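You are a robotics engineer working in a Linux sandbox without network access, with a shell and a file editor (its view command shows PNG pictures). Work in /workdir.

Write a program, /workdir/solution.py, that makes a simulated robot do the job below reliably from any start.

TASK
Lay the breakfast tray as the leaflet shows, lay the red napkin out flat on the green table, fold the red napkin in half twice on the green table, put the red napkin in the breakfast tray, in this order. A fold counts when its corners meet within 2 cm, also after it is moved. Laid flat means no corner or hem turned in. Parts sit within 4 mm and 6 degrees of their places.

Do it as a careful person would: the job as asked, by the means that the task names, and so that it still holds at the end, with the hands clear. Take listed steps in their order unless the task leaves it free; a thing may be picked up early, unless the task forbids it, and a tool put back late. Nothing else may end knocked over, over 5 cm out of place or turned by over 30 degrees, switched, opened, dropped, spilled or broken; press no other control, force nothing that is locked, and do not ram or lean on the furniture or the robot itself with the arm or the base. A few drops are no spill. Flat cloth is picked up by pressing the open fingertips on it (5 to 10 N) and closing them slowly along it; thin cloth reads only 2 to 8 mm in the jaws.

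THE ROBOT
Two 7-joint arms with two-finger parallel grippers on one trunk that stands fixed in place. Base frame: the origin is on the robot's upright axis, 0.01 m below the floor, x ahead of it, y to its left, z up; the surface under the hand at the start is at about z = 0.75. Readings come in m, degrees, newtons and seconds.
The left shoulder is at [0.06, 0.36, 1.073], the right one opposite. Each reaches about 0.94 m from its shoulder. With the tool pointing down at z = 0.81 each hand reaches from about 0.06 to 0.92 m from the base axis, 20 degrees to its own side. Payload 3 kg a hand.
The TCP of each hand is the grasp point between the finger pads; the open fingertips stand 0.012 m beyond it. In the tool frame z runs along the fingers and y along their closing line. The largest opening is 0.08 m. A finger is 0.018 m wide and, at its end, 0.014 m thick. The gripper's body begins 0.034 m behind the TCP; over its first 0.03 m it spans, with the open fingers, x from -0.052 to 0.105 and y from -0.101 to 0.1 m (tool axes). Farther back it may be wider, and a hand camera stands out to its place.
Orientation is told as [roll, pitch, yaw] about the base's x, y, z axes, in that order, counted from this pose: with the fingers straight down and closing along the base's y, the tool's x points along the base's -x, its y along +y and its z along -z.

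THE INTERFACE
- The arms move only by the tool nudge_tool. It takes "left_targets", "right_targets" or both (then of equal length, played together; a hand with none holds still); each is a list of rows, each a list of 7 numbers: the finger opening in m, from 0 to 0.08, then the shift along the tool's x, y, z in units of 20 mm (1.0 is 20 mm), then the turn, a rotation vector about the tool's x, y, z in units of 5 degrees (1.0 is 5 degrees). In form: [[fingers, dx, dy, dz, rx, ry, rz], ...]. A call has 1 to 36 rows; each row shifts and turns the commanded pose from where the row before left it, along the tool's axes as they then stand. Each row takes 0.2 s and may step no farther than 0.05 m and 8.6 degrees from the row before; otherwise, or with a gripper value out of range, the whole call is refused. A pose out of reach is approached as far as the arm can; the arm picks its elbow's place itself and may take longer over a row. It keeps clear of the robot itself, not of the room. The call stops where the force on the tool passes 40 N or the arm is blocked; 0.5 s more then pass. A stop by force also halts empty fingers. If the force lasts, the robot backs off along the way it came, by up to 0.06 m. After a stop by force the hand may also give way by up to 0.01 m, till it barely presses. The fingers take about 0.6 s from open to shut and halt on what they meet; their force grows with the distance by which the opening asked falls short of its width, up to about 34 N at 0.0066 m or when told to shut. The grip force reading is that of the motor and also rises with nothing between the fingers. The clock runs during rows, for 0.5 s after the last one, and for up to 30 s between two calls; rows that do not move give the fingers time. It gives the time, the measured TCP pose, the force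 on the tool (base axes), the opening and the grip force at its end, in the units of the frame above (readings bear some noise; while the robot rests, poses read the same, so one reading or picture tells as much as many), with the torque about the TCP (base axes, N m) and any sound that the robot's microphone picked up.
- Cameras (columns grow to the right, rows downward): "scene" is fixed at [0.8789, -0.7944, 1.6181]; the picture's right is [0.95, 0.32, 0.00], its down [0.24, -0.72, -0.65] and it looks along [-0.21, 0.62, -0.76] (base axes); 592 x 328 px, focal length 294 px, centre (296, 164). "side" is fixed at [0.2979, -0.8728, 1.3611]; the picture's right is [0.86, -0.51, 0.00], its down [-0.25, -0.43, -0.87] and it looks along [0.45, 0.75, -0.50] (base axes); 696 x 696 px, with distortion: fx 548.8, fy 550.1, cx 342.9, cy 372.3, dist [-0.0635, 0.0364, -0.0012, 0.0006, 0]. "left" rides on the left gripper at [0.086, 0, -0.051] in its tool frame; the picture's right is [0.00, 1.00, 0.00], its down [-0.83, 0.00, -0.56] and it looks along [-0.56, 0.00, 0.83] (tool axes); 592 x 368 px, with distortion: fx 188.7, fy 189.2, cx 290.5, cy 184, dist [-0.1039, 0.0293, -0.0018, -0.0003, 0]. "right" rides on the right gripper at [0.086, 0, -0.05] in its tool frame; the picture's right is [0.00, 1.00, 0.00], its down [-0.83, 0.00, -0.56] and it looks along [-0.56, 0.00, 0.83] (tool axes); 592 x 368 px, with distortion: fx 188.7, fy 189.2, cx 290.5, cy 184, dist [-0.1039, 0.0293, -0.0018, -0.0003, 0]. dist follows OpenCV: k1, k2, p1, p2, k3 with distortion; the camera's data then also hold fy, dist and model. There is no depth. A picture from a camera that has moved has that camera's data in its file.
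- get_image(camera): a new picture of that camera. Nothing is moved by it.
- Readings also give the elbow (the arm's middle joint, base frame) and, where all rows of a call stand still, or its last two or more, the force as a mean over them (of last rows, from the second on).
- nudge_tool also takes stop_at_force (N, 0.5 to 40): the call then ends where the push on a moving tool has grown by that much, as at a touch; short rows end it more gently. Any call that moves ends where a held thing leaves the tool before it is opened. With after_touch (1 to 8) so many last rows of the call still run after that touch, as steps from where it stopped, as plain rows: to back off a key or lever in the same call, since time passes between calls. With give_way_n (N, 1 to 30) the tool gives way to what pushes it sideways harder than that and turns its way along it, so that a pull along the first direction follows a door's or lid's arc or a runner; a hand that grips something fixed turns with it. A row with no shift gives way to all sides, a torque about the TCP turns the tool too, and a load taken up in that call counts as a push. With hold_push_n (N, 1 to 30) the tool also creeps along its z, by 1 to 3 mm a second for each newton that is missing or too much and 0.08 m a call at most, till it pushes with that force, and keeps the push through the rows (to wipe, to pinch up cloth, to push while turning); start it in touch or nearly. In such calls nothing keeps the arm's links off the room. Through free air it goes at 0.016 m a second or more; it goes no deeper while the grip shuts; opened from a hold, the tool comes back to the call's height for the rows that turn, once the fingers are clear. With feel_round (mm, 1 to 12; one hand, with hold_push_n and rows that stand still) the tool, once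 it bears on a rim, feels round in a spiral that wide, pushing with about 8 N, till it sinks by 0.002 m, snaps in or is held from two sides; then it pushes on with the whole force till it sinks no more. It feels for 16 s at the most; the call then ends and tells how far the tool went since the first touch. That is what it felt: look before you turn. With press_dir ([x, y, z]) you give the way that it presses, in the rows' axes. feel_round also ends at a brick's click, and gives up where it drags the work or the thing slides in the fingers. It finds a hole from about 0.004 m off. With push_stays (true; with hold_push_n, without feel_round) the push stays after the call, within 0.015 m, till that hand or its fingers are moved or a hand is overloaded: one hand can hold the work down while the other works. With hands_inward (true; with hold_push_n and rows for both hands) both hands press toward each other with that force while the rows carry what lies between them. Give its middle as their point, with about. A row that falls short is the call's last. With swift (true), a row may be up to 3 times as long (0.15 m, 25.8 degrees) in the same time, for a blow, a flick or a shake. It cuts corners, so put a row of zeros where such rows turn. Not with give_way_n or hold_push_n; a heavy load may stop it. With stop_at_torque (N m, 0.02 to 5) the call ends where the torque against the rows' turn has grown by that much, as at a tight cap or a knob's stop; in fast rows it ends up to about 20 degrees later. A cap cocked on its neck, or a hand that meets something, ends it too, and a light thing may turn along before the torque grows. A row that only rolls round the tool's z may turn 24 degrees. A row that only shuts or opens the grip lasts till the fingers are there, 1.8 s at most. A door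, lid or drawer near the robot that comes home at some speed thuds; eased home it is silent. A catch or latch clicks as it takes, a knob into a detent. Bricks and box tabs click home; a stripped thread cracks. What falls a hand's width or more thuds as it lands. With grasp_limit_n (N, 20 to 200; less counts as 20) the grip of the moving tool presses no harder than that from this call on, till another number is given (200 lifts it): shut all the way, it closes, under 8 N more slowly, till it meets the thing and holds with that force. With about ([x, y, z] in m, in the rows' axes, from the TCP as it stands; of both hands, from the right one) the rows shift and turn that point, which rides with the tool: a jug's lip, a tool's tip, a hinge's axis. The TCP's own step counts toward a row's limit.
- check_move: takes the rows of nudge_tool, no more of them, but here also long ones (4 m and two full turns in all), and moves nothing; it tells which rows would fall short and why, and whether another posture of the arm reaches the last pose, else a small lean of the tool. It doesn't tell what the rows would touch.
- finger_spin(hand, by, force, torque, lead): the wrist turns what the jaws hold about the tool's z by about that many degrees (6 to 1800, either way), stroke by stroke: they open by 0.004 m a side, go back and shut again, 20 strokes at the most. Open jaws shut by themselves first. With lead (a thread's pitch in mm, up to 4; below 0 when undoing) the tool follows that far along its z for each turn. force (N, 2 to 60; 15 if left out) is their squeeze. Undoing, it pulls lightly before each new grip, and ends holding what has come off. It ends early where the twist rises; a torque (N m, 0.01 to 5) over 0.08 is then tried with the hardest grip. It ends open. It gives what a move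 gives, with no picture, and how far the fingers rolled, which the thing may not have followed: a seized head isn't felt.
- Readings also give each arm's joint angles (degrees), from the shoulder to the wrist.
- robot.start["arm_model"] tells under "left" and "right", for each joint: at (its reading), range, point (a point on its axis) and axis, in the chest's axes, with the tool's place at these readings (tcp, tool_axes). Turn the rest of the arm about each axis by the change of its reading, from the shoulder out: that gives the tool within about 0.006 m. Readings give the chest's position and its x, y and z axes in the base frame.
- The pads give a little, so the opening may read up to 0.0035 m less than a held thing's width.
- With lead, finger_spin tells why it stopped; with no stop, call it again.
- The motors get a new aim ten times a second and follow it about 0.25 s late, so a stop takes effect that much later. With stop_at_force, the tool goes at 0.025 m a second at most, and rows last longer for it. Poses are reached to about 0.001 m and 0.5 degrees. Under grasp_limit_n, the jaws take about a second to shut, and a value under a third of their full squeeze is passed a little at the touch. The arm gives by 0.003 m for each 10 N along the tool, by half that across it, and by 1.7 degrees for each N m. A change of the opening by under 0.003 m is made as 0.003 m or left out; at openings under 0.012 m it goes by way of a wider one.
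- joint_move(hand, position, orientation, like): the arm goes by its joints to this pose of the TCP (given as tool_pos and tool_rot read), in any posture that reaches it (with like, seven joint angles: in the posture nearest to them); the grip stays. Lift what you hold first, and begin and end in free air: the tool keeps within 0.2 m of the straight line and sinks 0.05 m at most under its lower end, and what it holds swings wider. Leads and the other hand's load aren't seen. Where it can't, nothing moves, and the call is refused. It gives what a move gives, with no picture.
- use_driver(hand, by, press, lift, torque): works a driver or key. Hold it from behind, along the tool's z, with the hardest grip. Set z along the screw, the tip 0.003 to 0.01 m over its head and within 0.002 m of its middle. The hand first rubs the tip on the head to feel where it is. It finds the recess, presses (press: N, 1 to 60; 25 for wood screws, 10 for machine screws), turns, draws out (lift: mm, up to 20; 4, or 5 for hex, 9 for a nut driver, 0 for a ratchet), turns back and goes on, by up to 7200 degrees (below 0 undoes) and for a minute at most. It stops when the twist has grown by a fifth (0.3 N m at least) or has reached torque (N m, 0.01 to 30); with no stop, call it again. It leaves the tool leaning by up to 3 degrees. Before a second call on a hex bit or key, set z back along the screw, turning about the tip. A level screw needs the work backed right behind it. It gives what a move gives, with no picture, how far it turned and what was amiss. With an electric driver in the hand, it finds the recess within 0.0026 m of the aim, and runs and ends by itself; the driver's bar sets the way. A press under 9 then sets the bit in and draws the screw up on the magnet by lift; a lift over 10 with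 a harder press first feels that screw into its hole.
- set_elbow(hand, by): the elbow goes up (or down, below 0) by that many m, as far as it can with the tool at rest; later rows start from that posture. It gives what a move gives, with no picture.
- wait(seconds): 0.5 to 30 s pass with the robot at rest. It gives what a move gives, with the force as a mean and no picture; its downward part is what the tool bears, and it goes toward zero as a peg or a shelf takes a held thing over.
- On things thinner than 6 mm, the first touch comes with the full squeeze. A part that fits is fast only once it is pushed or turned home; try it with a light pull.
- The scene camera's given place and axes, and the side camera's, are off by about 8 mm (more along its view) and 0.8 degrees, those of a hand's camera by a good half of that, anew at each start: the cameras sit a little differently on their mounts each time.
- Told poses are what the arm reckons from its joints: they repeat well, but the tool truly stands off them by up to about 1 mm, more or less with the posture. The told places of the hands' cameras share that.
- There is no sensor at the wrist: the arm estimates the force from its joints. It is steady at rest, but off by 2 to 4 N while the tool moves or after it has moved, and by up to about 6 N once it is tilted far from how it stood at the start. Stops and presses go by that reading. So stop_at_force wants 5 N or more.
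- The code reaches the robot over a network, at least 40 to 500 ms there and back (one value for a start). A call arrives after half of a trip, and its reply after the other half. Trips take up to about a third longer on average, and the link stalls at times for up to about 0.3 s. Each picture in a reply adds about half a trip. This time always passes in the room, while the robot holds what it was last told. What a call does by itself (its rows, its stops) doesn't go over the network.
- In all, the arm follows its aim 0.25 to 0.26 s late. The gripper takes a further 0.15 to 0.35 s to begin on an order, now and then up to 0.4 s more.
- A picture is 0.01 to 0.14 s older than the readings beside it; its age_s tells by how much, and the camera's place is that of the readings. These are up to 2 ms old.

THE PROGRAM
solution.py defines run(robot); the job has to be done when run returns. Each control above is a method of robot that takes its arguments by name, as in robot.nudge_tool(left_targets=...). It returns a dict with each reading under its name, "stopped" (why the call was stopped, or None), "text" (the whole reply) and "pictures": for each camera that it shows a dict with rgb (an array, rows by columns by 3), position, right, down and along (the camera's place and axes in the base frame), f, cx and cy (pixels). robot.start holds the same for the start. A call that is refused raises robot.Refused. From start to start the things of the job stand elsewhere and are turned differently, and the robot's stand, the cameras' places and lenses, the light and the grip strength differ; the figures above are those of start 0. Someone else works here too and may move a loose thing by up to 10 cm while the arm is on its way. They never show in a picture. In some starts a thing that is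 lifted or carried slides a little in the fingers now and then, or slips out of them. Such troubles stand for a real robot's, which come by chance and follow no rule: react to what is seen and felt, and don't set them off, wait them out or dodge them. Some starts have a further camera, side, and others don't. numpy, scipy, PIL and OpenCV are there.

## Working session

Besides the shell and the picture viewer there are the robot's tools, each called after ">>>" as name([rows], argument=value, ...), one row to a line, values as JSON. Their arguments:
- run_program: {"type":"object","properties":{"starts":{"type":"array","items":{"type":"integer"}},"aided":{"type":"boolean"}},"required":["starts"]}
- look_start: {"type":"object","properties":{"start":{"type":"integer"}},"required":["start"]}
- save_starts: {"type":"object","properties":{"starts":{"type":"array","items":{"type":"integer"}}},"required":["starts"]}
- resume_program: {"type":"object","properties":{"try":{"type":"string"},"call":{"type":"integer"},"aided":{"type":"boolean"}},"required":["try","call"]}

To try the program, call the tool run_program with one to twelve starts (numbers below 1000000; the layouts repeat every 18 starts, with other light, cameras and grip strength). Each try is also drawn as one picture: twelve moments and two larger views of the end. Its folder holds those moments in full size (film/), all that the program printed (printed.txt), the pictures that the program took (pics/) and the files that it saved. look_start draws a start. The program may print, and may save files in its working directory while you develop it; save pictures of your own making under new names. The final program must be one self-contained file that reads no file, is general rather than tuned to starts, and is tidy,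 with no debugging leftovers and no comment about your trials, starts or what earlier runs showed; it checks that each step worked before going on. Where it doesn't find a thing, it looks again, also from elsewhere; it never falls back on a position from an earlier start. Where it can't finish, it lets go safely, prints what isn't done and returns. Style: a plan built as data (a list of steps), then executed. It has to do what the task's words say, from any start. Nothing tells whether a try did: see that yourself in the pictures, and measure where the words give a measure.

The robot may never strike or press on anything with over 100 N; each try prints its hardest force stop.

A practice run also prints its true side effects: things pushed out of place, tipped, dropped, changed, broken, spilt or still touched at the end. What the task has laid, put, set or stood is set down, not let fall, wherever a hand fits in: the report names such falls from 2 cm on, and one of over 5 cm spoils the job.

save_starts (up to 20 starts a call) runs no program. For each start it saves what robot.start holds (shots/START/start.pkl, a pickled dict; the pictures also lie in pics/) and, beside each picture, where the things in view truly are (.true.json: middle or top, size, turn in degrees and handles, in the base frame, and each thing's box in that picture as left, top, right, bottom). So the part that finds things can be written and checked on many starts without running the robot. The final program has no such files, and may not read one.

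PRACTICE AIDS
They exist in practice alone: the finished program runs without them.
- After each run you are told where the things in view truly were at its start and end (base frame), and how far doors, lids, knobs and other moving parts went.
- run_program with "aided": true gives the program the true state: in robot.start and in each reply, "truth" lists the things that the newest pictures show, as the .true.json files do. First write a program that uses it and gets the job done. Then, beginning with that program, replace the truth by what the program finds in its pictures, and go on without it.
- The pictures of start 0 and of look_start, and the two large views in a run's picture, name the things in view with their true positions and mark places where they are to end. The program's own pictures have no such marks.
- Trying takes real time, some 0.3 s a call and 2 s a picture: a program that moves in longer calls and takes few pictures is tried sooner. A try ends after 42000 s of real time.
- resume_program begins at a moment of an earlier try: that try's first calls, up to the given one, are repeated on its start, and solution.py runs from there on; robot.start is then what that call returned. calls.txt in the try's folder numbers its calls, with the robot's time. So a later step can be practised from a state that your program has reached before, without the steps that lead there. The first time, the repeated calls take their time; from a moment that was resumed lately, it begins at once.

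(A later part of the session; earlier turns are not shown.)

```bash
cd /workdir && cat src/90_napkin.py src/95_plan.py dev/cd.py dev/r2.py dev/debug.py
```

```text
# ---------------------------------------------------------------- spreading the napkin

# A grip is a way to take a corner: how wide the fingers open, whether they stand astride the cloth,
# and what it costs to close them at this or that angle to the corner's side.
Grip = namedtuple("Grip", "gap astride costs")
NEAT_GRIPS = [Grip(0.04, False, {0: 0.0, 90: 0.06, 180: 0.0, 270: 0.06})]
ROUGH_GRIPS = [Grip(0.07, False, dict.fromkeys(range(0, 360, 15), 0.07)),
               Grip(OPEN, True, dict.fromkeys(range(0, 360, 15), 0.07))]
BY_A_HEM, BY_A_CORNER = Drape(0.36, 0.37, 0.39, 0.05), Drape(0.46, 0.2, 0.47, 0.03)


def is_flat(bench, sheet):
    return is_rectangle(sheet.quadrangle(bearing(bench.table[:, 0])), NAPKIN, NAPKIN, 0.011)


def hem_likeness(first, second):
    """How much two corners of the outline look like the ends of one hem, from 0 to 1."""
    ends = [a.squareness * (1 + 2 * np.exp(-(angle_between(a.sides, b.point - a.point).min() / 18) ** 2))
            for a, b in ((first, second), (second, first))]
    return (sum(ends) + 4 * np.exp(-((norm(first.point - second.point) - NAPKIN) / 0.13) ** 2)) / 10


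def has_room(bench, hand, pinch):
    """Whether the hand gets to this pinch on the table or in the tray's bed, clear of other things."""
    tips = placed(tool_frame(pinch.pose), finger_points(pinch.gap))
    over_table = abs(placed(inverse(bench.table), pinch.pose[:3])[:2]) < bench.table_half
    return bench.room(hand, pinch.pose) > 0 and over_table.all() and bench.clearance(tips) > -TRAY_FLOOR - 0.004


def corner_pinches(bench, sheet, hand, corner, toward, turn):
    """The pinches of a corner after which the hand can turn that much, each with its cost, the best first."""
    side = min(corner.sides, key=lambda direction: angle_between(direction, toward))
    options = []
    for grip in NEAT_GRIPS * bool(corner.squareness > SQUARE_ENOUGH) + ROUGH_GRIPS:
        for askew, cost in grip.costs.items():
            yaw = wrapped(bearing(side) + 90 + askew, MIDDLE_YAW[hand])
            site = sheet.pinch_site(corner.point, yaw, grip.gap, grip.astride)
            if site is None or abs(yaw + turn - MIDDLE_YAW[hand]) > 115:
                continue
            still = 0 if grip.astride else np.sign((site - corner.point) @ heading(yaw + 90))
            pinch = Pinch(bench.reaching(hand, at_height(site, bench.top + FINGERTIP), yaw), grip.gap, still)
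            repeats = sum(norm(p[:2] - site[:2]) < 0.04 and abs(wrapped(p[5] - yaw, 0, 180)) < 25
                          for p in bench.last_pinches)
            if has_room(bench, hand, pinch):
                options.append((cost + norm(site - corner.point) + abs(yaw + turn) / 20000 + 0.025 * repeats, pinch))
    return sorted(options, key=lambda option: option[0])


def lifts_by_two_corners(bench, sheet):
    """Lifts by two corners of the outline that lie about side by side, the most promising first, with their lanes."""
    def promise(pair):
        repeats = sum(norm(p[:2] - corner.point[:2]) < 0.08 for p, corner in product(bench.last_pinches, pair))
        return hem_likeness(*pair) - 0.06 * repeats

    yaw = bearing(bench.table[:, 0])
    pairs = [(a, b) for a, b in product(sheet.corners, repeat=2)
             if norm(a.point - b.point) > 0.2 and abs(bearing(a.point - b.point) - 90) < 60]
    stance = {hand: pose([0, 0.13 * SIDE[hand], 0]) for hand in HANDS}
    lanes = {way: find_lane(bench, stance, BY_A_HEM, [yaw + way])[0] for way in (0, 180)}
    for left, right in sorted(pairs, key=promise, reverse=True)[:8]:
        ahead = bearing(left.point - right.point) - 90
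        lane = lanes[180 if (sheet.middle - left.point) @ heading(ahead) > -0.02 else 0]
        options = product(corner_pinches(bench, sheet, "left", left, right.point - left.point, yaw - ahead)[:12],
                          corner_pinches(bench, sheet, "right", right, left.point - right.point, yaw - ahead)[:12])
        lifts = (Lift(bench, {"left": a, "right": b}, lane[3] + ahead - yaw)
                 for (_, a), (_, b) in sorted(options, key=lambda pair: pair[0][0] + pair[1][0]))
        for lift in islice((lift for lift in lifts if bench.arms.gap_between(lift.poses(lift.place)) > 0.035), 2):
            if lift.is_possible(behind(lift.place, 0, 0.3), behind(lane, 0.17, 0.42), behind(lane, 0.39, 0.38), lane):
                yield lift, lane


def hang_by_two_corners(bench, lift, lane):
    """Lift the napkin, shake it out and lay it down again."""
    lift.take()
    lift.lead(behind(lift.place, 0, 0.3), behind(lane, 0.17, 0.42), speed=0.2)
    lift.shake(-0.08 * UP)
    lift.check()
    distance = lift.stretch()
    lift.shake(-0.09 * bench.table[:3, 0])
    drape = BY_A_HEM._replace(width=max(distance + 0.08, BY_A_HEM.width))
    lane, _ = find_lane(bench, lift.stance(), drape, [lane[3]])
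    lift.lay(behind(lane, SPLAY, drape.height), drape._replace(run=drape.run - SPLAY), 0.15)
    lift.let_go_of_hem(distance)
    lift.withdraw()
    bench.last_pinches = [bench.arms.aim[hand] for hand in HANDS]


def hang_by_one_corner(bench, sheet):
    """Lift the napkin by one point and lay it across the table at full length: its far tip is then a corner."""
    options = []
    for hand in HANDS:
        stance = {hand: pose([0, 0, 0], MIDDLE_YAW[hand])}
        lane, tightness = find_lane(bench, stance, BY_A_CORNER, (-125, -105, -85, -60, 60, 85, 105, 125))
        options += [(cost - 0.02 * corner.squareness + 0.05 * tightness, hand, pinch, lane) for corner in sheet.corners
                    for cost, pinch in corner_pinches(bench, sheet, hand, corner, sheet.middle - corner.point, 0)]
    if not options:
        raise Setback("no hand can take the napkin where it lies")
    _, hand, pinch, lane = min(options, key=lambda option: option[0])
    lift = Lift(bench, {hand: pinch}, lane[3] + pinch.pose[5] - MIDDLE_YAW[hand])
    lift.take()
    lift.lead(behind(lift.place, 0, 0.3), behind(lane, 0.25, 0.53), speed=0.2)
    lift.shake(-0.1 * UP)
    lift.check()
    lift.lay(lane, BY_A_CORNER, 0.17)
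    lift.unpinch()
    lift.withdraw()
    bench.last_pinches = []


def shake_out(bench, sheet):
    found = next(lifts_by_two_corners(bench, sheet), None)
    if found:
        hang_by_two_corners(bench, *found)
    else:
        hang_by_one_corner(bench, sheet)


def spread_napkin(bench):
    """Hang the napkin from its corners and lay it down again till it lies flat where it can be folded."""
    for _ in range(8):
        sheet = look_at_napkin(bench)
        if is_flat(bench, sheet) and lift_to_fold(bench, sheet, FIRST_FOLD):
            return
        shake_out(bench, sheet)
    raise Setback("the napkin does not lie flat")


# ---------------------------------------------------------------- folding the napkin

# A fold halves the napkin's length. The first one is laid askew, so that the hands can stand
# one behind the other for the second without the arms meeting.
Fold = namedtuple("Fold", "width gap drape facings")
FIRST_FOLD = Fold(NAPKIN, 0.05, Drape(0.185, 0.37, 0.25, 0.028), (-45, 135))
SECOND_FOLD = Fold(NAPKIN / 2, 0.06, Drape(0.185, 0.26, 0.31, 0.028), (0, 180))
HEM_INSET, CREASE_INSET = 0.018, 0.011


def lift_to_fold(bench, sheet, fold):
    """The lift by both ends of the line that the fold is to lie on, with its lane; None if it can't be done."""
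    yaw = bearing(bench.table[:, 0])
    quadrangle = sheet.quadrangle(yaw if fold is FIRST_FOLD else wrapped(bench.crease + 90, yaw, 180))
    if not is_rectangle(quadrangle, NAPKIN, fold.width, 0.011 if fold is FIRST_FOLD else 0.02):
        return None
    ends = dict(zip(HANDS, quadrangle.corners.reshape(2, 2, 3).mean(axis=1)))
    pinches = {}
    for hand in HANDS:
        inward = unit(ends[other(hand)] - ends[hand])
        inset = CREASE_INSET if fold is SECOND_FOLD and inward @ heading(bench.crease) < 0 else HEM_INSET
        site = at_height(ends[hand] + inset * inward, bench.top + FINGERTIP)
        pinches[hand] = Pinch(pose(site, bearing(inward)), fold.gap, 0)
    ahead = bearing(ends["left"] - ends["right"]) - 90
    lane, _ = find_lane(bench, Lift(bench, pinches, ahead).stance(), fold.drape, yaw + np.array(fold.facings))
    lift = Lift(bench, pinches, ahead + lane[3] - wrapped(lane[3], yaw, 180))
    possible = (all(has_room(bench, hand, pinch) for hand, pinch in pinches.items())
                and lift.is_possible(behind(lift.place, 0, 0.21), behind(lane, fold.drape.run, 0.21), lane))
    return (lift, lane) if possible else None


def check_halves(bench, lift):
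    pass


def fold_napkin(bench, fold):
    """Raise the napkin by its middle line, so that the halves come together, and lay it down doubled."""
    found = lift_to_fold(bench, look_at_napkin(bench), fold)
    if found:
        found = lift_to_fold(bench, found[0].look_closely(), fold)
    if not found:
        raise Undone("the napkin does not lie ready for this fold")
    lift, lane = found
    lift.take()
    check_halves(bench, lift)
    lift.lead(behind(lift.place, 0, 0.21))
    lift.lay(lane, fold.drape, 0.08)
    lift.check()
    lift.push_over()
    bench.crease, bench.last_pinches = lane[3], []
    if not is_rectangle(look_at_napkin(bench).quadrangle(bench.crease), NAPKIN / 2, fold.width, 0.02):
        raise Undone("the fold is askew")


# ---------------------------------------------------------------- putting the napkin in the tray

def packet_frame(bench, sheet):
    """The twice folded napkin's frame: under its middle, x toward the last crease. Also its length."""
    quadrangle = sheet.quadrangle(bench.crease)
    if not is_rectangle(quadrangle, NAPKIN / 2, NAPKIN / 2, 0.022):
        raise Undone("the napkin is no longer neatly folded")
    front, back = quadrangle.corners[[0, 3]], quadrangle.corners[[1, 2]]
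    bench.crease = bearing(front[0] - front[1]) - 90
    length = norm(front.mean(axis=0) - back.mean(axis=0))
    return level_frame(at_height(front.mean(axis=0) - length / 2 * heading(bench.crease), bench.top), bench.crease), length


def look_at_packet(bench, middle):
    """Look straight down on the folded napkin with the right hand's camera."""
    bench.arms.gap["right"] = OPEN
    bench.travel({"right": pose(at_height(middle, bench.top + 0.2) - 0.02 * heading(bench.crease), bench.crease + 180)})
    return packet_frame(bench, Sheet(bench, [bench.arms.look("right")]))


def put_napkin_in_tray(bench):
    """Slide the folded napkin up to the tray, then draw it over the rim by its crease, so that no layer hangs free."""
    arms = bench.arms
    bed = bench.tray @ level_frame([TRAY_BED[0] + 0.005, 0, 0], -90)
    packet, length = packet_frame(bench, look_at_napkin(bench))
    waiting = bed @ level_frame([-TRAY_HALF[1] - 0.04 - length / 2, 0, 0])
    press = pose(placed(packet, [0.03, 0, FINGERTIP]), bench.crease + 180)
    slide = Lift(bench, {"right": Pinch(press, OPEN, 0)}, bench.crease)
    slide.approach()
    arms.jaws({"right": OPEN}, 6, slides={"right": 0}, hold_push_n=RESTING_PUSH)
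    turned = frame(waiting[:3, :3], 0.7 * packet[:3, 3] + 0.3 * waiting[:3, 3])
    arms.move({"right": [carried(arms.aim["right"], f @ inverse(packet)) for f in (turned, waiting)]}, 0.04,
              hold_push_n=RESTING_PUSH)
    slide.withdraw()
    bench.crease = bearing(bed[:, 0])
    packet, length = look_at_packet(bench, waiting[:3, 3])
    nose = length / 2 - CREASE_INSET
    lift = Lift(bench, {"right": Pinch(pose(placed(packet, [nose, 0, FINGERTIP]), bench.crease + 180), 0.045, 0)}, bench.crease)
    lift.take()
    end = np.r_[placed(bed, [nose + 0.005, 0, 0])[:2], TRAY_FLOOR + 0.024, bench.crease]
    lift.lead(behind(lift.place, 0, 0.05), behind(end, 0.15, 0.05), behind(end, 0.09, 0.035), end, speed=0.05)
    lift.check()
    lift.unpinch()
    packet, length = look_at_packet(bench, bed[:3, 3])
    if abs(placed(inverse(bed), packet[:3, 3])[:2]).max() + length / 2 > TRAY_BED_HALF + 0.005:
        raise Setback("the napkin does not lie within the tray")


# ---------------------------------------------------------------- the plan

Step = namedtuple("Step", "name action arguments attempts")

PLAN = [
    Step("find the table and the tray", Bench.get_bearings, (), 3),
    Step("stand the juice glass in the tray", lay_part, (GLASS, 0), 10),
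    Step("stand the egg cup in the tray", lay_part, (CUP, 1), 10),
    Step("stand the honey jar in the tray", lay_part, (JAR, 2), 10),
    Step("stand the salt shaker in the tray", lay_part, (SHAKER, 3), 10),
    Step("set the egg in its cup", lay_part, (EGG, CUP), 10),
    Step("chart the cleared table", Bench.survey, (STANDPOINTS[0],), 3),
    Step("lay the napkin out flat", spread_napkin, (), 30),
    Step("fold the napkin in half", fold_napkin, (FIRST_FOLD,), 20),
    Step("fold the napkin in half again", fold_napkin, (SECOND_FOLD,), 12),
    Step("put the napkin in the tray", put_napkin_in_tray, (), 8),
]


def free_hands(bench):
    """Set down whatever the hands still hold, open them and raise them clear."""
    arms = bench.arms
    if bench.table is None:
        return
    arms.rest(1.0)
    holding = [hand for hand in HANDS if arms.gap[hand] == 0 and arms.opening(hand) > 0.001]
    if holding:
        arms.follow({hand: [at_height(arms.aim[hand], min(arms.aim[hand][2], bench.top + 0.04))] for hand in holding},
                    0.025, stop_at_force=8)
    shut = [hand for hand in HANDS if arms.gap[hand] == 0]
    if shut:
        arms.jaws({hand: min(arms.opening(hand) + 0.025, OPEN) for hand in shut}, 3)
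    arms.follow({hand: [at_height(arms.aim[hand], max(arms.aim[hand][2], bench.top + OVER_THINGS))] for hand in HANDS}, 0.1)


def run(robot):
    bench = Bench(robot)
    attempts, current = [0] * len(PLAN), 0
    while current < len(PLAN) and attempts[current] < PLAN[current].attempts:
        step = PLAN[current]
        attempts[current] += 1
        try:
            step.action(bench, *step.arguments)
            current += 1
        except (Setback, robot.Refused) as trouble:
            print(f"{step.name}: {trouble}")
            free_hands(bench)
            current -= isinstance(trouble, Undone)
    if bench.table is not None:
        bench.arms.follow({hand: bench.route(hand, bench.parked(hand), OVER_THINGS) for hand in HANDS}, 0.24)
    for step in PLAN[current:]:
        print("not done:", step.name)
import os
def tp(b, x, y, z=0.0): return placed(b.table, [x, y, z])
def intab(b, p): return (placed(inverse(b.table), p) * 1e3).round().astype(int).tolist()
def own(): return np.array(Spy.me.truth['red napkin']['own_corners'])
def face(): o = own(); return '+' if np.cross(o[1] - o[0], o[2] - o[1])[2] > 0 else '-'
def nap(b):
    t = Spy.me.truth.get('red napkin')
    return t and (intab(b, t['own_corners']), t['lies_open'], round((t['top_z'] - b.top) * 1e3))
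def gaps(b): return [round(b.arms.opening(h) * 1e3, 1) for h in HANDS]
def hands(b): return [(h[0], intab(b, b.arms.measured(h)[:3]), round(b.arms.opening(h) * 1e3, 1), b.arms.force(h).round().tolist()) for h in HANDS]
def snap(b, cam='scene'):
    b.robot.get_image(camera=cam); log('snap', nap(b), hands(b))
_sheet = Sheet.__init__
def _sheet2(self, b, views, *a):
    _sheet(self, b, views, *a)
    c = self.chart; im = c.rgb.astype(np.uint8).copy()
    def cell(p): return tuple(int(q) for q in np.round(c.cells(p))[::-1])
    for p in self.edge[::3]: cv2.circle(im, cell(p), 0, (255, 255, 0), -1)
    for q in self.corners: cv2.circle(im, cell(q.point), 5 + int(6 * q.squareness), (0, 255, 255), 1)
    if 'red napkin' in Spy.me.truth:
        for p, col in zip(own(), [(255, 255, 255), (0, 0, 255), (0, 0, 0), (255, 0, 255)]): cv2.circle(im, cell(p), 3, col, -1)
    b.pic = (im, cell, Spy.me.n); save_top(b)
    q = self.quadrangle(0); log('sheet', (q.sides * 1e3).round().astype(int), round(q.stray * 1e3), nap(b))
def save_top(b):
    im = b.pic[0][:310, 30:][::-1, ::-1].copy()
    cv2.putText(im, f'{b.pic[2]}', (44, 34), 0, 0.6, (255, 255, 255), 1)
    cv2.imwrite(f'top_{b.pic[2]:04d}.png', im[..., ::-1])
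Sheet.__init__ = _sheet2
def restored(robot, src):
    b = Bench(robot); D = pickle.load(open(f'/workdir/runs/{src}/data.pkl', 'rb'))
    for h in HANDS: b.arms.mount[h].error = D['mount'][h][1]
    b.table, b.table_half, b.tray = D['table'], D['half'], D['tray']
    return b
def rel():
    if 'red napkin' not in Spy.me.truth: return None
    o = own(); return (norm(o[:, None] - o) * 1e3).round().astype(int)[np.triu_indices(4, 1)].tolist()
def inlift(l):
    if 'red napkin' not in Spy.me.truth: return None
    return (placed(inverse(level_frame([*l.place[:2], l.bench.top], l.place[3])), own()) * 1e3).round().astype(int).tolist()
def shot(b, cam):
    im = np.array(b.robot.get_image(camera=cam)['pictures'][cam]['rgb'], np.uint8)
    im = cv2.resize(im, (500, 500))[120:420, 100:460] if cam == 'side' else im[20:320, 110:470] if cam == 'scene' else cv2.resize(im[:340, 86:494], (360, 300))
    cv2.imwrite(f'shot_{Spy.me.n:04d}.png', im[..., ::-1])
def swivel(b):
    out = []
    for h in HANDS:
        s = b.arms.shoulder[h]; d = b.arms.measured(h)[:3] - s
        out.append(int(SIDE[h] * (np.array(b.arms.state[h + '_elbow']) - s) @ heading(bearing(d) + 90) * 100))
    return out
_take = Lift.take
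def _take2(l):
    b = l.bench; n0 = len(b.last_pinches)
    try: _take(l)
    finally:
        for h, p in l.pinches.items():
            miss = any(q is p.pose for q in b.last_pinches[n0:])
            log('PINCH', h[0], 'gap', p.gap, 'MISS' if miss else round(b.arms.opening(h) * 1e3, 1), intab(b, p.pose[:3])[:2], 'yaw', round(p.pose[5]), 'lean', round(p.pose[4]), 'sw', swivel(b)[h == 'right'])
            if hasattr(b, 'pic'): cv2.line(b.pic[0], *[b.pic[1](p.pose[:3] + k * p.gap / 2 * heading(p.pose[5] + 90)) for k in (1, -1)], (0, 0, 0) if miss else (255, 255, 255), 2)
        if hasattr(b, 'pic'): save_top(b)
Lift.take = _take2
trace('stretch', lambda r, l: round(r, 3), owner=Lift)
trace('lay', lambda r, l, lane, *a: (intab(l.bench, lane[:3])[:2], round(lane[3]), gaps(l.bench), inlift(l)), owner=Lift)
trace('let_go_of_hem', lambda r, l, *a: inlift(l), owner=Lift)
trace('push_over', lambda r, l: inlift(l), owner=Lift)
trace('is_possible', lambda r, l, *a: r, owner=Lift)
trace('packet_frame', lambda r, b, s: ('PACKET', rel()))
trace('free_hands')
def print(*a): log('PRINT', *a)
def retrace():
    PLAN[:] = [s._replace(action=globals().get(s.action.__name__, s.action)) for s in PLAN]
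def closeup(b, h, pt, yaw, z=.05):
    b.arms.gap[h] = OPEN
    b.travel({h: pose(at_height(pt, b.top + z) + .02 * heading(yaw), yaw)}, .08); shot(b, h)
class TimeUp(Exception): pass
def time_limit(seconds):
    look = globals()['look_at_napkin']
    def limited(b):
        s = look(b)
        if Spy.me.t > seconds: raise TimeUp
        return s
    globals()['look_at_napkin'] = limited
def check_halves(b, l):
    for z in (.07, .13):
        l.lead(behind(l.place, 0, z), speed=.08); shot(b, 'left'); shot(b, 'right'); log('HALF', z, inlift(l), l.place.tolist())
    l.lead(behind(l.place, 0, .21)); b.arms.rest(1); log('HANG', inlift(l))
time_limit(1150); retrace()
run = spied(run)

# ======== development only ========
import pickle, time, traceback
np.set_printoptions(precision=4, suppress=True, linewidth=200)
TRUE = dict(zip(PARTS, ['blue juice glass', 'white egg cup', 'small honey jar', 'salt shaker', 'white egg']))
class Spy:
    me = None
    def __init__(s, robot):
        s.r = robot; s.start = robot.start; s.Refused = robot.Refused; s.n = 0; s.t = 0; s.truth = {}; Spy.me = s; s.last = None; s.pics = {}; s.f = open('log.txt', 'w'); s.t0 = time.time()
    def __getattr__(s, name):
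        def call(**kw):
            r = getattr(s.r, name)(**kw); s.n += 1
            if 'time_s' in r: s.t = r['time_s']; s.last = r
            for t in r.get('truth') or []: s.truth[t['name'] + ('_top' if 'top' in t else '')] = t
            ex = [l for l in r['text'].split('\n') if not l.startswith(('left_', 'right_', 'chest', 'time_s', 'left joints', 'right joints', 'taken', 'stops so far', 'hardest press')) and 'as much as was asked' not in l]
            if ex and name != 'check_move': log('  !', name, str(ex)[:260])
            if name == 'get_image':
                c = kw['camera']; s.pics[s.n] = dict({k: v for k, v in r['pictures'][c].items() if k != 'rgb'}, cam=c, truth=dict(s.truth), read={k: v for k, v in (s.last or {}).items() if k not in ('text', 'truth', 'pictures')})
            return r
        return call
def log(*a):
    __import__('builtins').print(f'[{Spy.me.n} {Spy.me.t:.0f}s]', *a, file=Spy.me.f, flush=True)
def true_frame(part):
    t = Spy.me.truth.get(TRUE[part])
    return None if t is None else level_frame(t['centre'], t['yaw'] - 90, t['tilt'])
def fr(f): return None if f is None else f'{(f[:3, 3] * 1e3).round(1)} tilt {angle_between(f[:3, 2], UP):.1f}@{bearing(f[:, 2]):.0f}'
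def trace(name, after=None, before=None, owner=None):
    fn = getattr(owner, name) if owner else globals()[name]
    def w(*a, **k):
        if before: log(name, '>', before(*a, **k))
        try: r = fn(*a, **k)
        except Setback as e:
            if not getattr(e, 'seen', 0): log('SETBACK in', name, e); e.seen = 1
            raise
        if after: log(name, after(r, *a, **k))
        return r
    setattr(owner, name, w) if owner else globals().__setitem__(name, w)
def true_held(b, hand, part):
    t = true_frame(part)
    return None if t is None else inverse(tool_frame(b.arms.measured(hand))) @ t
trace('locate', lambda r, b, p: (p.name, [q.name[:5] for q in b.parts], fr(b.parts[p]), fr(true_frame(p))))
trace('plan_transfer', lambda r, b, p, g: (r.hand, round(float(r.cost), 1), r.take.round(3).tolist(), r.give.round(3).tolist(), 'direct' if r.goal is g else 'relay'))
trace('pick_up', lambda r, b, h, p, t: (fr(r), fr(true_held(b, h, p)), b.arms.opening(h)))
trace('check_hold', lambda r, b, h, p, held, v: ('same' if r is held else 'SLID ' + fr(r), fr(true_held(b, h, p)), b.arms.opening(h)))
trace('touch', lambda r, a, h, g, *x: (r, ((a.measured(h) - g)[:3] * 1e3).round(1).tolist(), a.force(h).tolist()), owner=Arms)
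trace('seen_in_seat', lambda r, b, p, pl, h: ('goal', fr(seat(b, p, pl)), 'seen', fr(r), 'true', fr(true_frame(p))))
trace('lay_part')
BENCH = []
_init = Bench.__init__
def _keep(self, robot): _init(self, robot); BENCH.append(self)
Bench.__init__ = _keep
def spied(fn):
    def run(robot):
        spy = Spy(robot)
        try: fn(spy)
        except Exception as e: type(e).__name__ == 'TimeUp' or log(traceback.format_exc()) or __import__('builtins').print(traceback.format_exc()[-200:])
        finally:
            b = BENCH[-1]
            log('END real', round(time.time() - spy.t0))
            pickle.dump(dict(pics=spy.pics, mount={h: (m.told, m.error) for h, m in b.arms.mount.items()}, table=b.table, half=b.table_half, tray=b.tray), open('data.pkl', 'wb'))
    return run
```

```bash
cd /workdir && cat src/70_parts.py; cat ed.py rv.py t1.py mock.py nl.sh tops.py build.sh
```

```text
# ---------------------------------------------------------------- laying the tray

# A hold is a way to have a part in the fingers; its slant is the hand's lean against the part's axis.
Hold = namedtuple("Hold", "cost pose")
Transfer = namedtuple("Transfer", "cost hand take give goal")
SLANTS = range(-140, 160, 5)
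EGG_IN_CUP = 0.038
HOVER = 0.075
SLACK, SNUG = 0.02, 0.009
LIKELY = 0.2


def is_upright(where):
    return where[2, 2] > 0.7


def grip_point(part, where):
    return placed(where, [0, 0, part.grip])


def places_to_search(bench, on_tray_too):
    """Patches of ground round whatever looks neither like the table, the napkin nor the tray."""
    chart = bench.chart
    things = chart.closest["foreign"] & (chart.distance_to(bench.tall | bench.on_tray) > 0.008)
    if on_tray_too:
        things |= bench.on_tray & ~chart.closest["wood"] & ~chart.closest["red"]
    free = np.all([norm((chart.points - bench.parts[part][:3, 3])[..., :2]) > 0.034 for part in bench.laid], axis=0)
    ground = chart.points + UP * bench.ground[..., None]
    places = [ground[free & (chart.distance_to(patch) < 0.018)] for patch in patches(chart.opened(things, 0.007))]
    return [spots for spots in places if len(spots)][:12]


def locate(bench, part):
    """Find the part: from further standpoints, lying down and on the tray if need be."""
    loose = [p for p in PARTS if p not in bench.laid]
    for standpoints, least in zip(STANDPOINTS, (0.29, 0.25, LIKELY)):
        bench.survey(standpoints)
        for anywhere in (False, True):
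            found = find_parts(bench.views, places_to_search(bench, anywhere), loose, least, anywhere)
            bench.parts = {**{p: bench.parts[p] for p in bench.laid}, **found}
            if part in found and (anywhere or len(found) == len(loose)):
                return
    raise Setback(f"the {part.name} is nowhere to be seen")


def hold_cost(bench, hand, part, where, p, slack):
    """How awkward it is to have the part in the fingers in this pose; None if it can't be done."""
    ease = min(bench.arms.ease(hand, p), bench.arms.ease(hand, raised(p, HOVER)))
    if ease < 0:
        return None
    tool, chart = tool_frame(p), bench.chart
    body = placed(tool, HAND_BODY) - 0.004 * UP
    tips = placed(tool, np.vstack([finger_points(2 * part.radius + s) for s in (0, slack)]))
    whole = np.vstack([body, tips])
    if bench.clearance(whole) < 0.0005 or placed(inverse(tool) @ where, part.skin)[:, 2].min() < -PALM:
        return None
    return (sum(bench.clearance(whole, berth) < 0.0005 for berth in (1, 2))
            + 2 * (bench.clearance(placed(tool, LINE_OF_SIGHT)) < 0)
            + 100 * max(0.006 - bench.clearance(body), 0) + 30 * max(0.03 - ease, 0)
            + 6 * chart.read(chart.cloth, tips).mean() ** 0.5
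            + 2 * (chart.read(chart.cloth, body) * (body[:, 2] < bench.top + HEAP)).mean() ** 0.5
            + abs(p[4]) / 25 + abs(p[5] - MIDDLE_YAW[hand] / 2) / 300)


def holds(bench, hand, part, where, slants, slack):
    """For each of the slants, the best pose in which the hand fits round the part in this frame."""
    if is_upright(where):
        sides = [(yaw, 0.0) for yaw in bearing(bench.tray[:, 0]) + np.arange(0, 360, 15)]
    else:
        sides = [(bearing(where[:, 2]), part.lying[0]), (bearing(where[:, 2]) + 180, -part.lying[0])]
    best = {}
    for (yaw, tilt), slant in product(sides, slants):
        if -50 <= slant + tilt <= 65:
            p = bench.arms.unwound(hand, pose(grip_point(part, where), yaw, slant + tilt))
            cost = hold_cost(bench, hand, part, where, p, slack)
            if cost is not None and (slant not in best or cost < best[slant].cost):
                best[slant] = Hold(cost, p)
    return best


def cheapest(hand, takes, gives, goal):
    return min((Transfer(takes[s].cost + gives[s].cost, hand, takes[s].pose, gives[s].pose, goal)
                for s in takes if s in gives), key=lambda transfer: transfer.cost, default=None)


def free_spots(bench, part):
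    """Bare places on the table that both hands reach, the roomiest first."""
    chart = bench.chart
    taken = np.pad(((bench.heights[0] > 0) | chart.cloth)[1:-1, 1:-1], 1, constant_values=True)
    room, points = chart.distance_to(taken)[::6, ::6], chart.points[::6, ::6]
    roomy = room > part.radius + 0.015
    merits = [min(r, 0.09, *(2 * bench.arms.ease(hand, pose(p + UP * 0.04)) for hand in HANDS))
              - 0.02 * norm(p - bench.tray[:3, 3]) for r, p in zip(room[roomy], points[roomy])]
    spots = []
    for p in points[roomy][np.argsort(merits)[::-1]]:
        if all(norm(p - q) > 0.05 for q in spots):
            spots.append(p)
    return spots[:10]


def relays(bench, part, takes, stops, finals):
    """Transfers to those of the stops from which the part can be brought on into one of the final holds."""
    for stop in stops:
        onward = [cheapest(hand, holds(bench, hand, part, stop, finals[hand], SLACK), finals[hand], None)
                  for hand in HANDS]
        for hand in HANDS if any(onward) else ():
            slants = sorted(takes[hand], key=lambda s: takes[hand][s].cost)
            if is_upright(stop) == is_upright(bench.parts[part]):
                slants = slants[:4]
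            first = cheapest(hand, takes[hand], holds(bench, hand, part, stop, slants, SLACK), stop)
            if first:
                yield first._replace(cost=first.cost + min(t.cost for t in onward if t) + 1)


def plan_transfer(bench, part, goal):
    """The next move of the part: to the goal, or else to a spot from which it can be taken on."""
    bench.note_heights(without=part)
    takes = {hand: holds(bench, hand, part, bench.parts[part], SLANTS, SLACK) for hand in HANDS}
    finals = {hand: holds(bench, hand, part, goal, SLANTS if part is EGG else [0], SNUG) for hand in HANDS}
    options = list(filter(None, (cheapest(hand, takes[hand], finals[hand], goal) for hand in HANDS)))
    if not any(option.cost < (9 if part is EGG else 4) for option in options):
        spots = free_spots(bench, part)
        standing = [on_surface(part, spot) for spot in spots]
        lying = [on_surface(part, spot, direction) for spot in spots for direction in range(0, 360, 30)]
        options += relays(bench, part, takes, lying if part is EGG else standing, finals)
        if standing and not options:
            stood_up = {hand: holds(bench, hand, part, standing[0], SLANTS, SLACK) for hand in HANDS}
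            options += relays(bench, part, takes, lying, stood_up)
    if not options:
        raise Setback(f"no hand can take the {part.name} where it is")
    return min(options, key=lambda transfer: transfer.cost)


def close_in(bench, hand, part, take):
    """Hover over the part till it is seen to stay where it is expected; gives the pose to take it in."""
    arms = bench.arms
    planned = bench.parts[part]
    arms.gap[hand] = 2 * part.radius + SLACK
    bench.send(hand, raised(take, HOVER))
    for looks in range(4):
        view, before = arms.look(hand), bench.parts[part]
        _, where = best_shift([view], part.outline, before, square_of_shifts(0.015, 0.001))
        where = refined([view], part.outline, where, [0.004, 0.004, 0, 0, 0, 0 if is_upright(where) else 20], (3, 2, 2))
        if likeness([view], part, where) < LIKELY or norm(where[:3, 3] - planned[:3, 3]) > 0.014:
            raise Setback(f"the {part.name} is no longer where it was")
        bench.parts[part] = where
        if looks and norm(where[:3, 3] - before[:3, 3]) < 0.002:
            turn = 0 if is_upright(where) else wrapped(bearing(where[:, 2]) - bearing(planned[:, 2]))
            return pose(grip_point(part, where), take[5] + turn, take[4])
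    raise Setback(f"the {part.name} does not keep still")


def pick_up(bench, hand, part, take):
    """Grip the part; gives its frame in the tool's."""
    arms = bench.arms
    take = close_in(bench, hand, part, take)
    where = bench.parts[part]
    arms.go(hand, at_height(take, placed(where, part.skin)[:, 2].max() + FINGERTIP + 0.006))
    if arms.touch(hand, take, 9, 0.025):
        raise Setback(f"the hand met something on its way down to the {part.name}")
    arms.jaws({hand: 0.0}, grasp_limit_n=SQUEEZE)
    if abs(arms.opening(hand) - part.width_at(part.grip) + 0.001) > 0.005:
        raise Setback(f"the fingers did not close on the {part.name}")
    view = arms.look(hand)
    across = view.tool[:3, 1]
    where = shifted(where, np.r_[across * ((view.tool[:3, 3] - grip_point(part, where)) @ across), 0, 0, 0])
    _, where = best_shift([view], part.outline, where, square_of_shifts(0.005, 0.0005))
    where = refined([view], part.outline, where, [0.002, 0.002, 0, 0, 0, 0 if is_upright(where) else 2])
    return inverse(view.tool) @ where


def check_hold(bench, hand, part, held, view):
    """The part's frame in the tool's, measured anew if it has slid in the fingers."""
    if bench.arms.opening(hand) < 0.015:
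        raise Setback(f"the {part.name} slipped out of the fingers")
    tool = view.tool
    slides = square_of_shifts(0.012, 0.001)[:, [0, 2, 1]] @ tool[:3, :3].T
    _, where = best_shift([view], part.outline, tool @ held, slides)
    where = refined([view], part.outline, where, [0.003] * 3 + [0 if part is EGG else 4] * 3, (6, 4, 2))
    gain = support([view], part.outline, where)[0] - support([view], part.outline, tool @ held)[0]
    return inverse(tool) @ where if gain > 0.15 else held


def pose_to_put(near, held, goal):
    """The tool pose closest to near that has the held part on the goal's axis, at its place."""
    axis = (tool_frame(near) @ held)[:3, 2]
    turn = unit(np.cross(axis, goal[:3, 2])) * angle_between(axis, goal[:3, 2])
    rotation = shifted(tool_frame(near), np.r_[0, 0, 0, turn])[:3, :3]
    return tool_pose(frame(rotation, goal[:3, 3] - rotation @ held[:3, 3]))


def carry(bench, transfer, part, above):
    """Lift the gripped part and bring it to that far above its goal."""
    arms, hand, height = bench.arms, transfer.hand, 0.1 + part.height / 2 + part.grip
    bench.parts.pop(part, None)
    arms.go(hand, at_height(arms.aim[hand], bench.top + height), speed=0.08)
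    bench.travel({hand: raised(transfer.give, above)}, height, 0.2)


def let_go(bench, hand, part):
    arms = bench.arms
    arms.jaws({hand: 2 * part.radius + SNUG}, rows=3)
    arms.go(hand, raised(arms.aim[hand], HOVER), speed=0.08)


def set_aside(bench, transfer, part, held):
    """Set the held part down on the table."""
    arms, hand = bench.arms, transfer.hand
    carry(bench, transfer, part, 0.03)
    give = pose_to_put(transfer.give, check_hold(bench, hand, part, held, arms.look(hand)), transfer.goal)
    arms.go(hand, raised(give, 0.006), speed=0.08)
    arms.touch(hand, raised(give, -0.006), 5, 0.008)
    let_go(bench, hand, part)
    bench.parts[part] = transfer.goal


def seat(bench, part, place):
    """The frame that the part is to have: in the well of that number, or in that other part."""
    if isinstance(place, Part):
        return level_frame(bench.parts[place][:3, 3] + UP * EGG_IN_CUP)
    return on_surface(part, placed(bench.tray, [*WELLS[place][:2], TRAY_FLOOR]))


def seat_depth(part):
    return (CUP.height + EGG.height) / 2 - EGG_IN_CUP if part is EGG else TRAY_TOP - TRAY_FLOOR


def check_tray(bench, view, part, where):
    """Make sure that the tray has not been moved, by what shows of it past this part and the laid ones."""
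    for screen, its_frame in [(part, where)] + [(p, bench.parts[p]) for p in bench.laid]:
        view.ignore(placed(its_frame, screen.skin))
    on_edges, shown = view.support(tray_outline, bench.tray, square_of_shifts(0.002, 0.001))
    if shown.min() > 0.15 and on_edges.max() < 0.33 * shown.min():
        raise Setback("the tray is no longer where it was")


def insert(bench, transfer, part, held, place):
    """Lower the held part into its place, feeling round a little if it lands on the rim."""
    arms, hand = bench.arms, transfer.hand
    depth = seat_depth(part)
    carry(bench, transfer, part, depth + 0.025)
    nudges = [np.zeros(3)] + [r * heading(a) for r in (0.0017, 0.0035) for a in range(0, 360, 60)]
    for tries, nudge in enumerate(nudges):
        if tries % 3 == 0:
            view = arms.look(hand)
            held = check_hold(bench, hand, part, held, view)
            check_tray(bench, view, part, view.tool @ held)
        give = pose_to_put(transfer.give, held, seat(bench, part, place)) + np.r_[nudge, 0, 0, 0]
        arms.go(hand, at_height(give, arms.aim[hand][2]), raised(give, depth + 0.004), speed=0.05)
        arms.touch(hand, raised(give, -0.006), 6, 0.01)
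        if arms.measured(hand)[2] < give[2] + 0.006:
            return let_go(bench, hand, part)
        arms.go(hand, raised(give, depth + 0.012), speed=0.05)
    raise Setback(f"the {part.name} does not go into its place")


def seen_in_seat(bench, part, place, hand):
    """The frame in which the part shows in its place. An egg may sit askew, so it is viewed from the side."""
    arms = bench.arms
    views, top = [arms.look(hand)], part.sunk(seat_depth(part))
    goal = seat(bench, part, place)
    for yaw in (0, 80) if part is EGG else ():
        yaw += bearing(bench.tray[:, 0])
        arms.go(hand, pose(goal[:3, 3] + 0.07 * UP - 0.015 * heading(yaw), yaw, -20))
        views.append(arms.look(hand))
    _, where = best_shift(views, top.outline, goal, square_of_shifts(0.008, 0.001))
    spread = [0.003, 0.003, 0.003, 10, 10, 0] if part is EGG else [0.003, 0.003, 0, 0, 0, 0]
    where = refined(views, top.outline, where, spread, (5, 3, 2))
    if likeness(views, top, where) < LIKELY or norm(where[:2, 3] - goal[:2, 3]) > (0.008 if part is EGG else 0.004):
        raise Setback(f"the {part.name} does not sit in its place")
    return where


def lay_part(bench, part, place):
    """Put the part in its place on the tray, by way of a spot on the table if need be."""
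    locate(bench, part)
    for _ in range(5):
        origin, goal = bench.parts[part], seat(bench, part, place)
        transfer = plan_transfer(bench, part, goal)
        held = pick_up(bench, transfer.hand, part, transfer.take)
        try:
            if transfer.goal is not goal:
                set_aside(bench, transfer, part, held)
                continue
            insert(bench, transfer, part, held, place)
        except Setback:
            if bench.arms.is_gripping(transfer.hand):
                set_aside(bench, transfer._replace(give=transfer.take, goal=origin), part, held)
            raise
        bench.parts[part] = seen_in_seat(bench, part, place, transfer.hand)
        if angle_between(bench.parts[part][:3, 2], UP) < 4:
            return bench.laid.add(part)
    raise Setback(f"the {part.name} does not sit straight")


def sub(f,a,b):
    s=open(f).read(); assert s.count(a)==1,(f,a,s.count(a)); open(f,'w').write(s.replace(a,b))
def fn(f,name,new):
    """replace the def/class `name` (top-level, or method if name starts with '.') with new text"""
    import ast
    s=open(f).read(); L=s.split('\n'); t=ast.parse(s)
    nodes=[n for n in (ast.walk(t) if name[0]=='.' else t.body) if getattr(n,'name',None)==name.lstrip('.') and isinstance(n,(ast.FunctionDef,ast.ClassDef)) and (n.col_offset>0)==(name[0]=='.')]
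    assert len(nodes)==1,(name,len(nodes)); n=nodes[0]
    if new.strip(): L[n.lineno-1:n.end_lineno]=new.strip('\n').split('\n')
    else:
        e=n.end_lineno
        while e<len(L) and not L[e].strip(): e+=1
        L[n.lineno-1:e]=[]
    open(f,'w').write('\n'.join(L))
"""load a run's pictures as Views: R=Run(folder); R.view(n) with n the spy's call number"""
import pickle,glob,os,numpy as np,cv2
from PIL import Image
import lib
from lib import *
from mont import mont
class Run:
    def __init__(s,d):
        s.d=d; s.D=D=pickle.load(open(d+'/data.pkl','rb'))
        files=sorted([f for f in glob.glob(d+'/pics/*.png') if not os.path.basename(f).startswith('000_')],key=lambda f:int(os.path.basename(f).split('_')[0]))
        ks=sorted(D['pics']); files=files[-len(ks):]
        s.file=dict(zip(ks,files)); s.pics=D['pics']
        s.mount={}
        for h,(t,e) in D['mount'].items(): s.mount[h]=Mount(t); s.mount[h].error=e
        s.table,s.half,s.tray=D['table'],D['half'],D['tray']
    def view(s,n):
        p=dict(s.pics[n]); c=p['cam']; assert c in s.file[n],(c,s.file[n])
        p['rgb']=np.array(Image.open(s.file[n]).convert('RGB'))
        return View(p,s.mount.get(c),float(np.clip(p['read'].get(c+'_finger_gap',.08),0,.08)))
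    def truth(s,n): return s.pics[n]['truth']
    def true(s,n,part):
        t=s.truth(n).get(TRUE[part]); return None if t is None else level_frame(t['centre'],t['yaw']-90,t['tilt'])
def draw(v,items,centre=None,half=60,S=5):
    im=v.rgb.astype(np.uint8)
    if centre is None: x0=y0=0; 
    else:
        c=v.project(np.array(centre)); x0=int(np.clip(c[0]-half,0,im.shape[1]-2*half)); y0=int(np.clip(c[1]-half,0,im.shape[0]-2*half)); im=im[y0:y0+2*half,x0:x0+2*half]
    im=cv2.resize(im,None,fx=S,fy=S,interpolation=cv2.INTER_CUBIC)
    for it in items:
        if len(it)==3: shape,where,col=it; P=placed(where,shape(placed(inverse(where),v.eye)).points)
        else: P,col=it
        for p in v.project(np.array(P,float)): cv2.circle(im,(int((p[0]-x0+.5)*S),int((p[1]-y0+.5)*S)),2,col,-1)
    return im
class FakeArms(Arms):
    def __init__(s):
        s.shoulder={'left':np.array([.06,.36,1.073]),'right':np.array([.06,-.36,1.073])}
def bench_of(R,views):
    b=Bench.__new__(Bench); b.arms=FakeArms(); b.table,b.table_half,b.tray=R.table,R.half,R.tray; b.parts={}; b.map_table(views); return b
def chart_pic(b):
    c=b.chart; im=np.zeros(c.bare.shape+(3,),np.uint8); im[c.bare]=(60,140,60); im[c.closest["foreign"]]+=np.uint8(70); im[c.cloth]=(200,40,40); im[b.on_tray]=(150,100,50); im[b.tall]=(60,60,255)
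    return im[::-1,::-1].copy()
from rv import *
import time
np.set_printoptions(precision=3,suppress=True)
for s in (4,10,14,16):
    R=Run(f'runs/032_start{s}'); ks=sorted(R.pics); N=[int(f[-8:-4]) for f in sorted(glob.glob(R.d+'/top_*'))]
    b=bench_of(R,[R.view(k) for k in [k for k in ks if k<N[0]-1][-6:-2]]); b.arms.can_follow=lambda p:True; b.last_pinches=[]
    b.parts={p:R.true(N[0],p) for p in PARTS}; yaw=bearing(b.table[:,0]); T=lambda l:(placed(inverse(b.table),l[0][:3])[:2],round(l[0][3]),round(l[1],2))
    st={hand: pose([0, 0.13 * SIDE[hand], 0]) for hand in HANDS}; t=time.time()
    print(s,b.table_half,[T(find_lane(b,st,BY_A_HEM,[yaw+w])) for w in (0,180)],round(time.time()-t,1))
    print('  one',[T(find_lane(b,{h:pose([0,0,0],MIDDLE_YAW[h])},BY_A_CORNER,(-125,-105,-85,-60,60,85,105,125))) for h in HANDS])
    for f,d in ((FIRST_FOLD,.162),(SECOND_FOLD,.075)):
        st={h: pose([0,d*SIDE[h],0],-90*SIDE[h]) for h in HANDS}; out=[]
        for fa in f.facings:
            l=find_lane(b,st,f.drape,[yaw+fa]); out.append((T(l),round(b.arms.gap_between({h:carried(p,level_frame(l[0][:3]+UP*b.top,wrapped(l[0][3],0,180))) for h,p in st.items()}),3)))
        print('  fold',out)
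    print('  gap2',[round(b.arms.gap_between({h:carried(p,b.table@level_frame([-.14,.09,0],a)) for h,p in st.items()}),3) for a in (-45,-20,0,20,45,60)])
"""smoke test of the napkin stage of solution.py with a kinematic fake robot"""
import os,sys,pickle,numpy as np,cv2,inspect
os.makedirs('/tmp/mock',exist_ok=True); sys.path.insert(0,'/workdir'); os.chdir('/tmp/mock')
import solution as S
from solution import *
D=pickle.load(open('/workdir/runs/015_start8/data.pkl','rb')); P0=[p for p in D['pics'].values() if p['cam']=='left'][0]
def rect(f,x0,x1,w): return placed(f,[[x1,w/2,0],[x0,w/2,0],[x0,-w/2,0],[x1,-w/2,0]])
class R:
    class Refused(Exception): pass
    def __init__(s):
        s.f={h:tool_frame(pose([.5,.25*SIDE[h],1.0])) for h in HANDS}; s.g=dict.fromkeys(HANDS,.08); s.cloth=rect(D['table']@level_frame([-.14,.1,0]),-.1,.1,.3); s.start=s.wait()
        K=np.array([[P0['f'],0,P0['cx']-.5],[0,P0['fy'],P0['cy']-.5],[0,0,1]]); px=np.indices((368,592))[::-1].reshape(2,-1).T.astype(float)
        s.rays=np.c_[cv2.undistortPoints(px[:,None],K,np.array(P0['dist'],float))[:,0],np.ones(len(px))]
    def wait(s,**k):
        r={'time_s':0,'text':'time_s','stopped':None,'chest axes':np.eye(3),'chest position':[0,0,1.073],'truth':[dict(name='red napkin',own_corners=s.cloth,lies_open=1,top_z=.75)]}
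        for h in HANDS: p=tool_pose(s.f[h]); r.update({h+'_tool_pos':p[:3],h+'_tool_rot':p[3:],h+'_finger_gap':max(s.g[h],.002),h+'_force':[0,0,0],h+'_elbow':[.1,.36*SIDE[h],1.3],h+'_joint angles':[0]*7})
        return r
    def joint_move(s,**k): return s.wait()
    def check_move(s,**k): return {'text':''}
    def nudge_tool(s,**k):
        n={len(k[h+'_targets']) for h in HANDS if h+'_targets' in k}; assert len(n)==1 and 0<max(n)<=36
        for h in HANDS:
            f0=s.f[h]
            for r in k.get(h+'_targets',[]):
                r=np.array(r); m=3 if k.get('swift') else 1; assert 0<=r[0]<=.08 and norm(r[1:4])*.02<=.05*m and norm(r[4:])*5<=8.6*m,r
                s.g[h]=r[0]; s.f[h]=s.f[h]@frame(Rotation.from_rotvec(r[4:]*5,degrees=True).as_matrix(),r[1:4]*.02)
            if h+'_targets' in k and k.get('hold_push_n') and s.g[h]==.08: s.cloth=placed(s.f[h]@inverse(f0),s.cloth)
        return s.wait()
    def get_image(s,camera):
        h=camera if camera in HANDS else 'left'; t,e=D['mount'][h]; c=s.f[h]@t; ct=c@shifted(np.eye(4),e); d=s.rays@ct[:3,:3].T
        p=ct[:3,3]+d*((D['table'][2,3]-ct[2,3])/np.minimum(d[:,2],-1e-3))[:,None]; im=np.full((len(p),3),120,np.uint8)
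        for q,col in ((rect(D['table'],-.35,.35,.99),(100,130,95)),(rect(D['tray'],-.158,.158,.248),(140,80,45)),(rect(D['table']@level_frame([.2,-.2,0]),-.1,.1,.42),(220,210,200)),(s.cloth,(200,50,50))):
            im[np.all([np.cross(b-a,p-a)[:,2]>0 for a,b in zip(q,np.roll(q,-1,0))],0)]=col
        r=s.wait(); r['pictures']={camera:dict({k:P0[k] for k in ('f','fy','cx','cy','dist')},rgb=im.reshape(368,592,3),position=c[:3,3],right=c[:3,0],down=c[:3,1],along=c[:3,2])}; return r
r=R()
def bearings(b):
    for h in HANDS: b.arms.mount[h].error=D['mount'][h][1]
    b.table,b.table_half,b.tray=D['table'],D['half'],D['tray']; b.map_table(b.look_from_above())
_lay=Lift.lay
def lay(l,lane,d,*a): _lay(l,lane,d,*a); r.cloth=rect(level_frame([*lane[:2],l.bench.top],lane[3]),.015-d.length,.015,.185 if d is SECOND_FOLD.drape else .364)
Lift.lay=lay
_un=Lift.unpinch
def un(l,*a):
    _un(l,*a)
    if len(l.pinches)==1: r.cloth=rect(D['tray']@level_frame([-.03,0,0]),-.09,.09,.18)
Lift.unpinch=un
S.PLAN[:]=[Step('b',bearings,(),1)]+[s._replace(attempts=2) for s in S.PLAN if 'napkin' in s.name and 'off' not in s.name]
S.run(r)
if os.path.exists('log.txt'): os.system("grep -A12 -E 'Traceback' log.txt | tail -8; grep -E 'PRINT|END' log.txt | cut -c1-150; rm log.txt")
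#!/bin/sh
# nl.sh run start [from [to]] : compact napkin log (at most 60 lines unless told)
W=400 ./lg.sh $1 $2 | sed -n '/sheet/,$p' | grep -v "is_possible\|SETBACK\| ! " | sed 's/PRINT lay the napkin out flat:/XX/; s/take (\[(l \[[^]]*\] \([0-9.]*\) \[[^]]*\]) (r \[[^]]*\] \([0-9.]*\) \[[^]]*\])\]/got \1 \2/' | sed -n "${3:-1},${4:-60}p" | cut -c1-${W:-130}
import sys,glob,os
from PIL import Image
from mont import mont
import numpy as np
# tops.py PATTERN cols scale [from [to]] : one row (or more) per run
d=sys.argv[1]; cols=int(sys.argv[2]); sc=float(sys.argv[3]); sl=slice(*[int(a) for a in sys.argv[4:]],*([None] if len(sys.argv)<6 else []))
ims=[]
for dd in sorted(glob.glob(f'runs/{d}'),key=lambda x:int(x.split('start')[1])):
    row=[np.array(Image.open(f))[15:,40:400] for f in sorted(glob.glob(dd+'/top_*.png'))[sl]]
    ims+=row+[np.zeros((295,360,3),np.uint8)]*(-len(row)%cols)
mont(ims,'pics/a.png',cols,sc)
#!/bin/sh
# build.sh [extra dev files]: concatenates src/*.py (+ dev files) into solution.py
cd /workdir && cat src/*.py "$@" > solution.py && cat src/*.py dev/debug.py > lib.py && python3 -m py_compile solution.py
```

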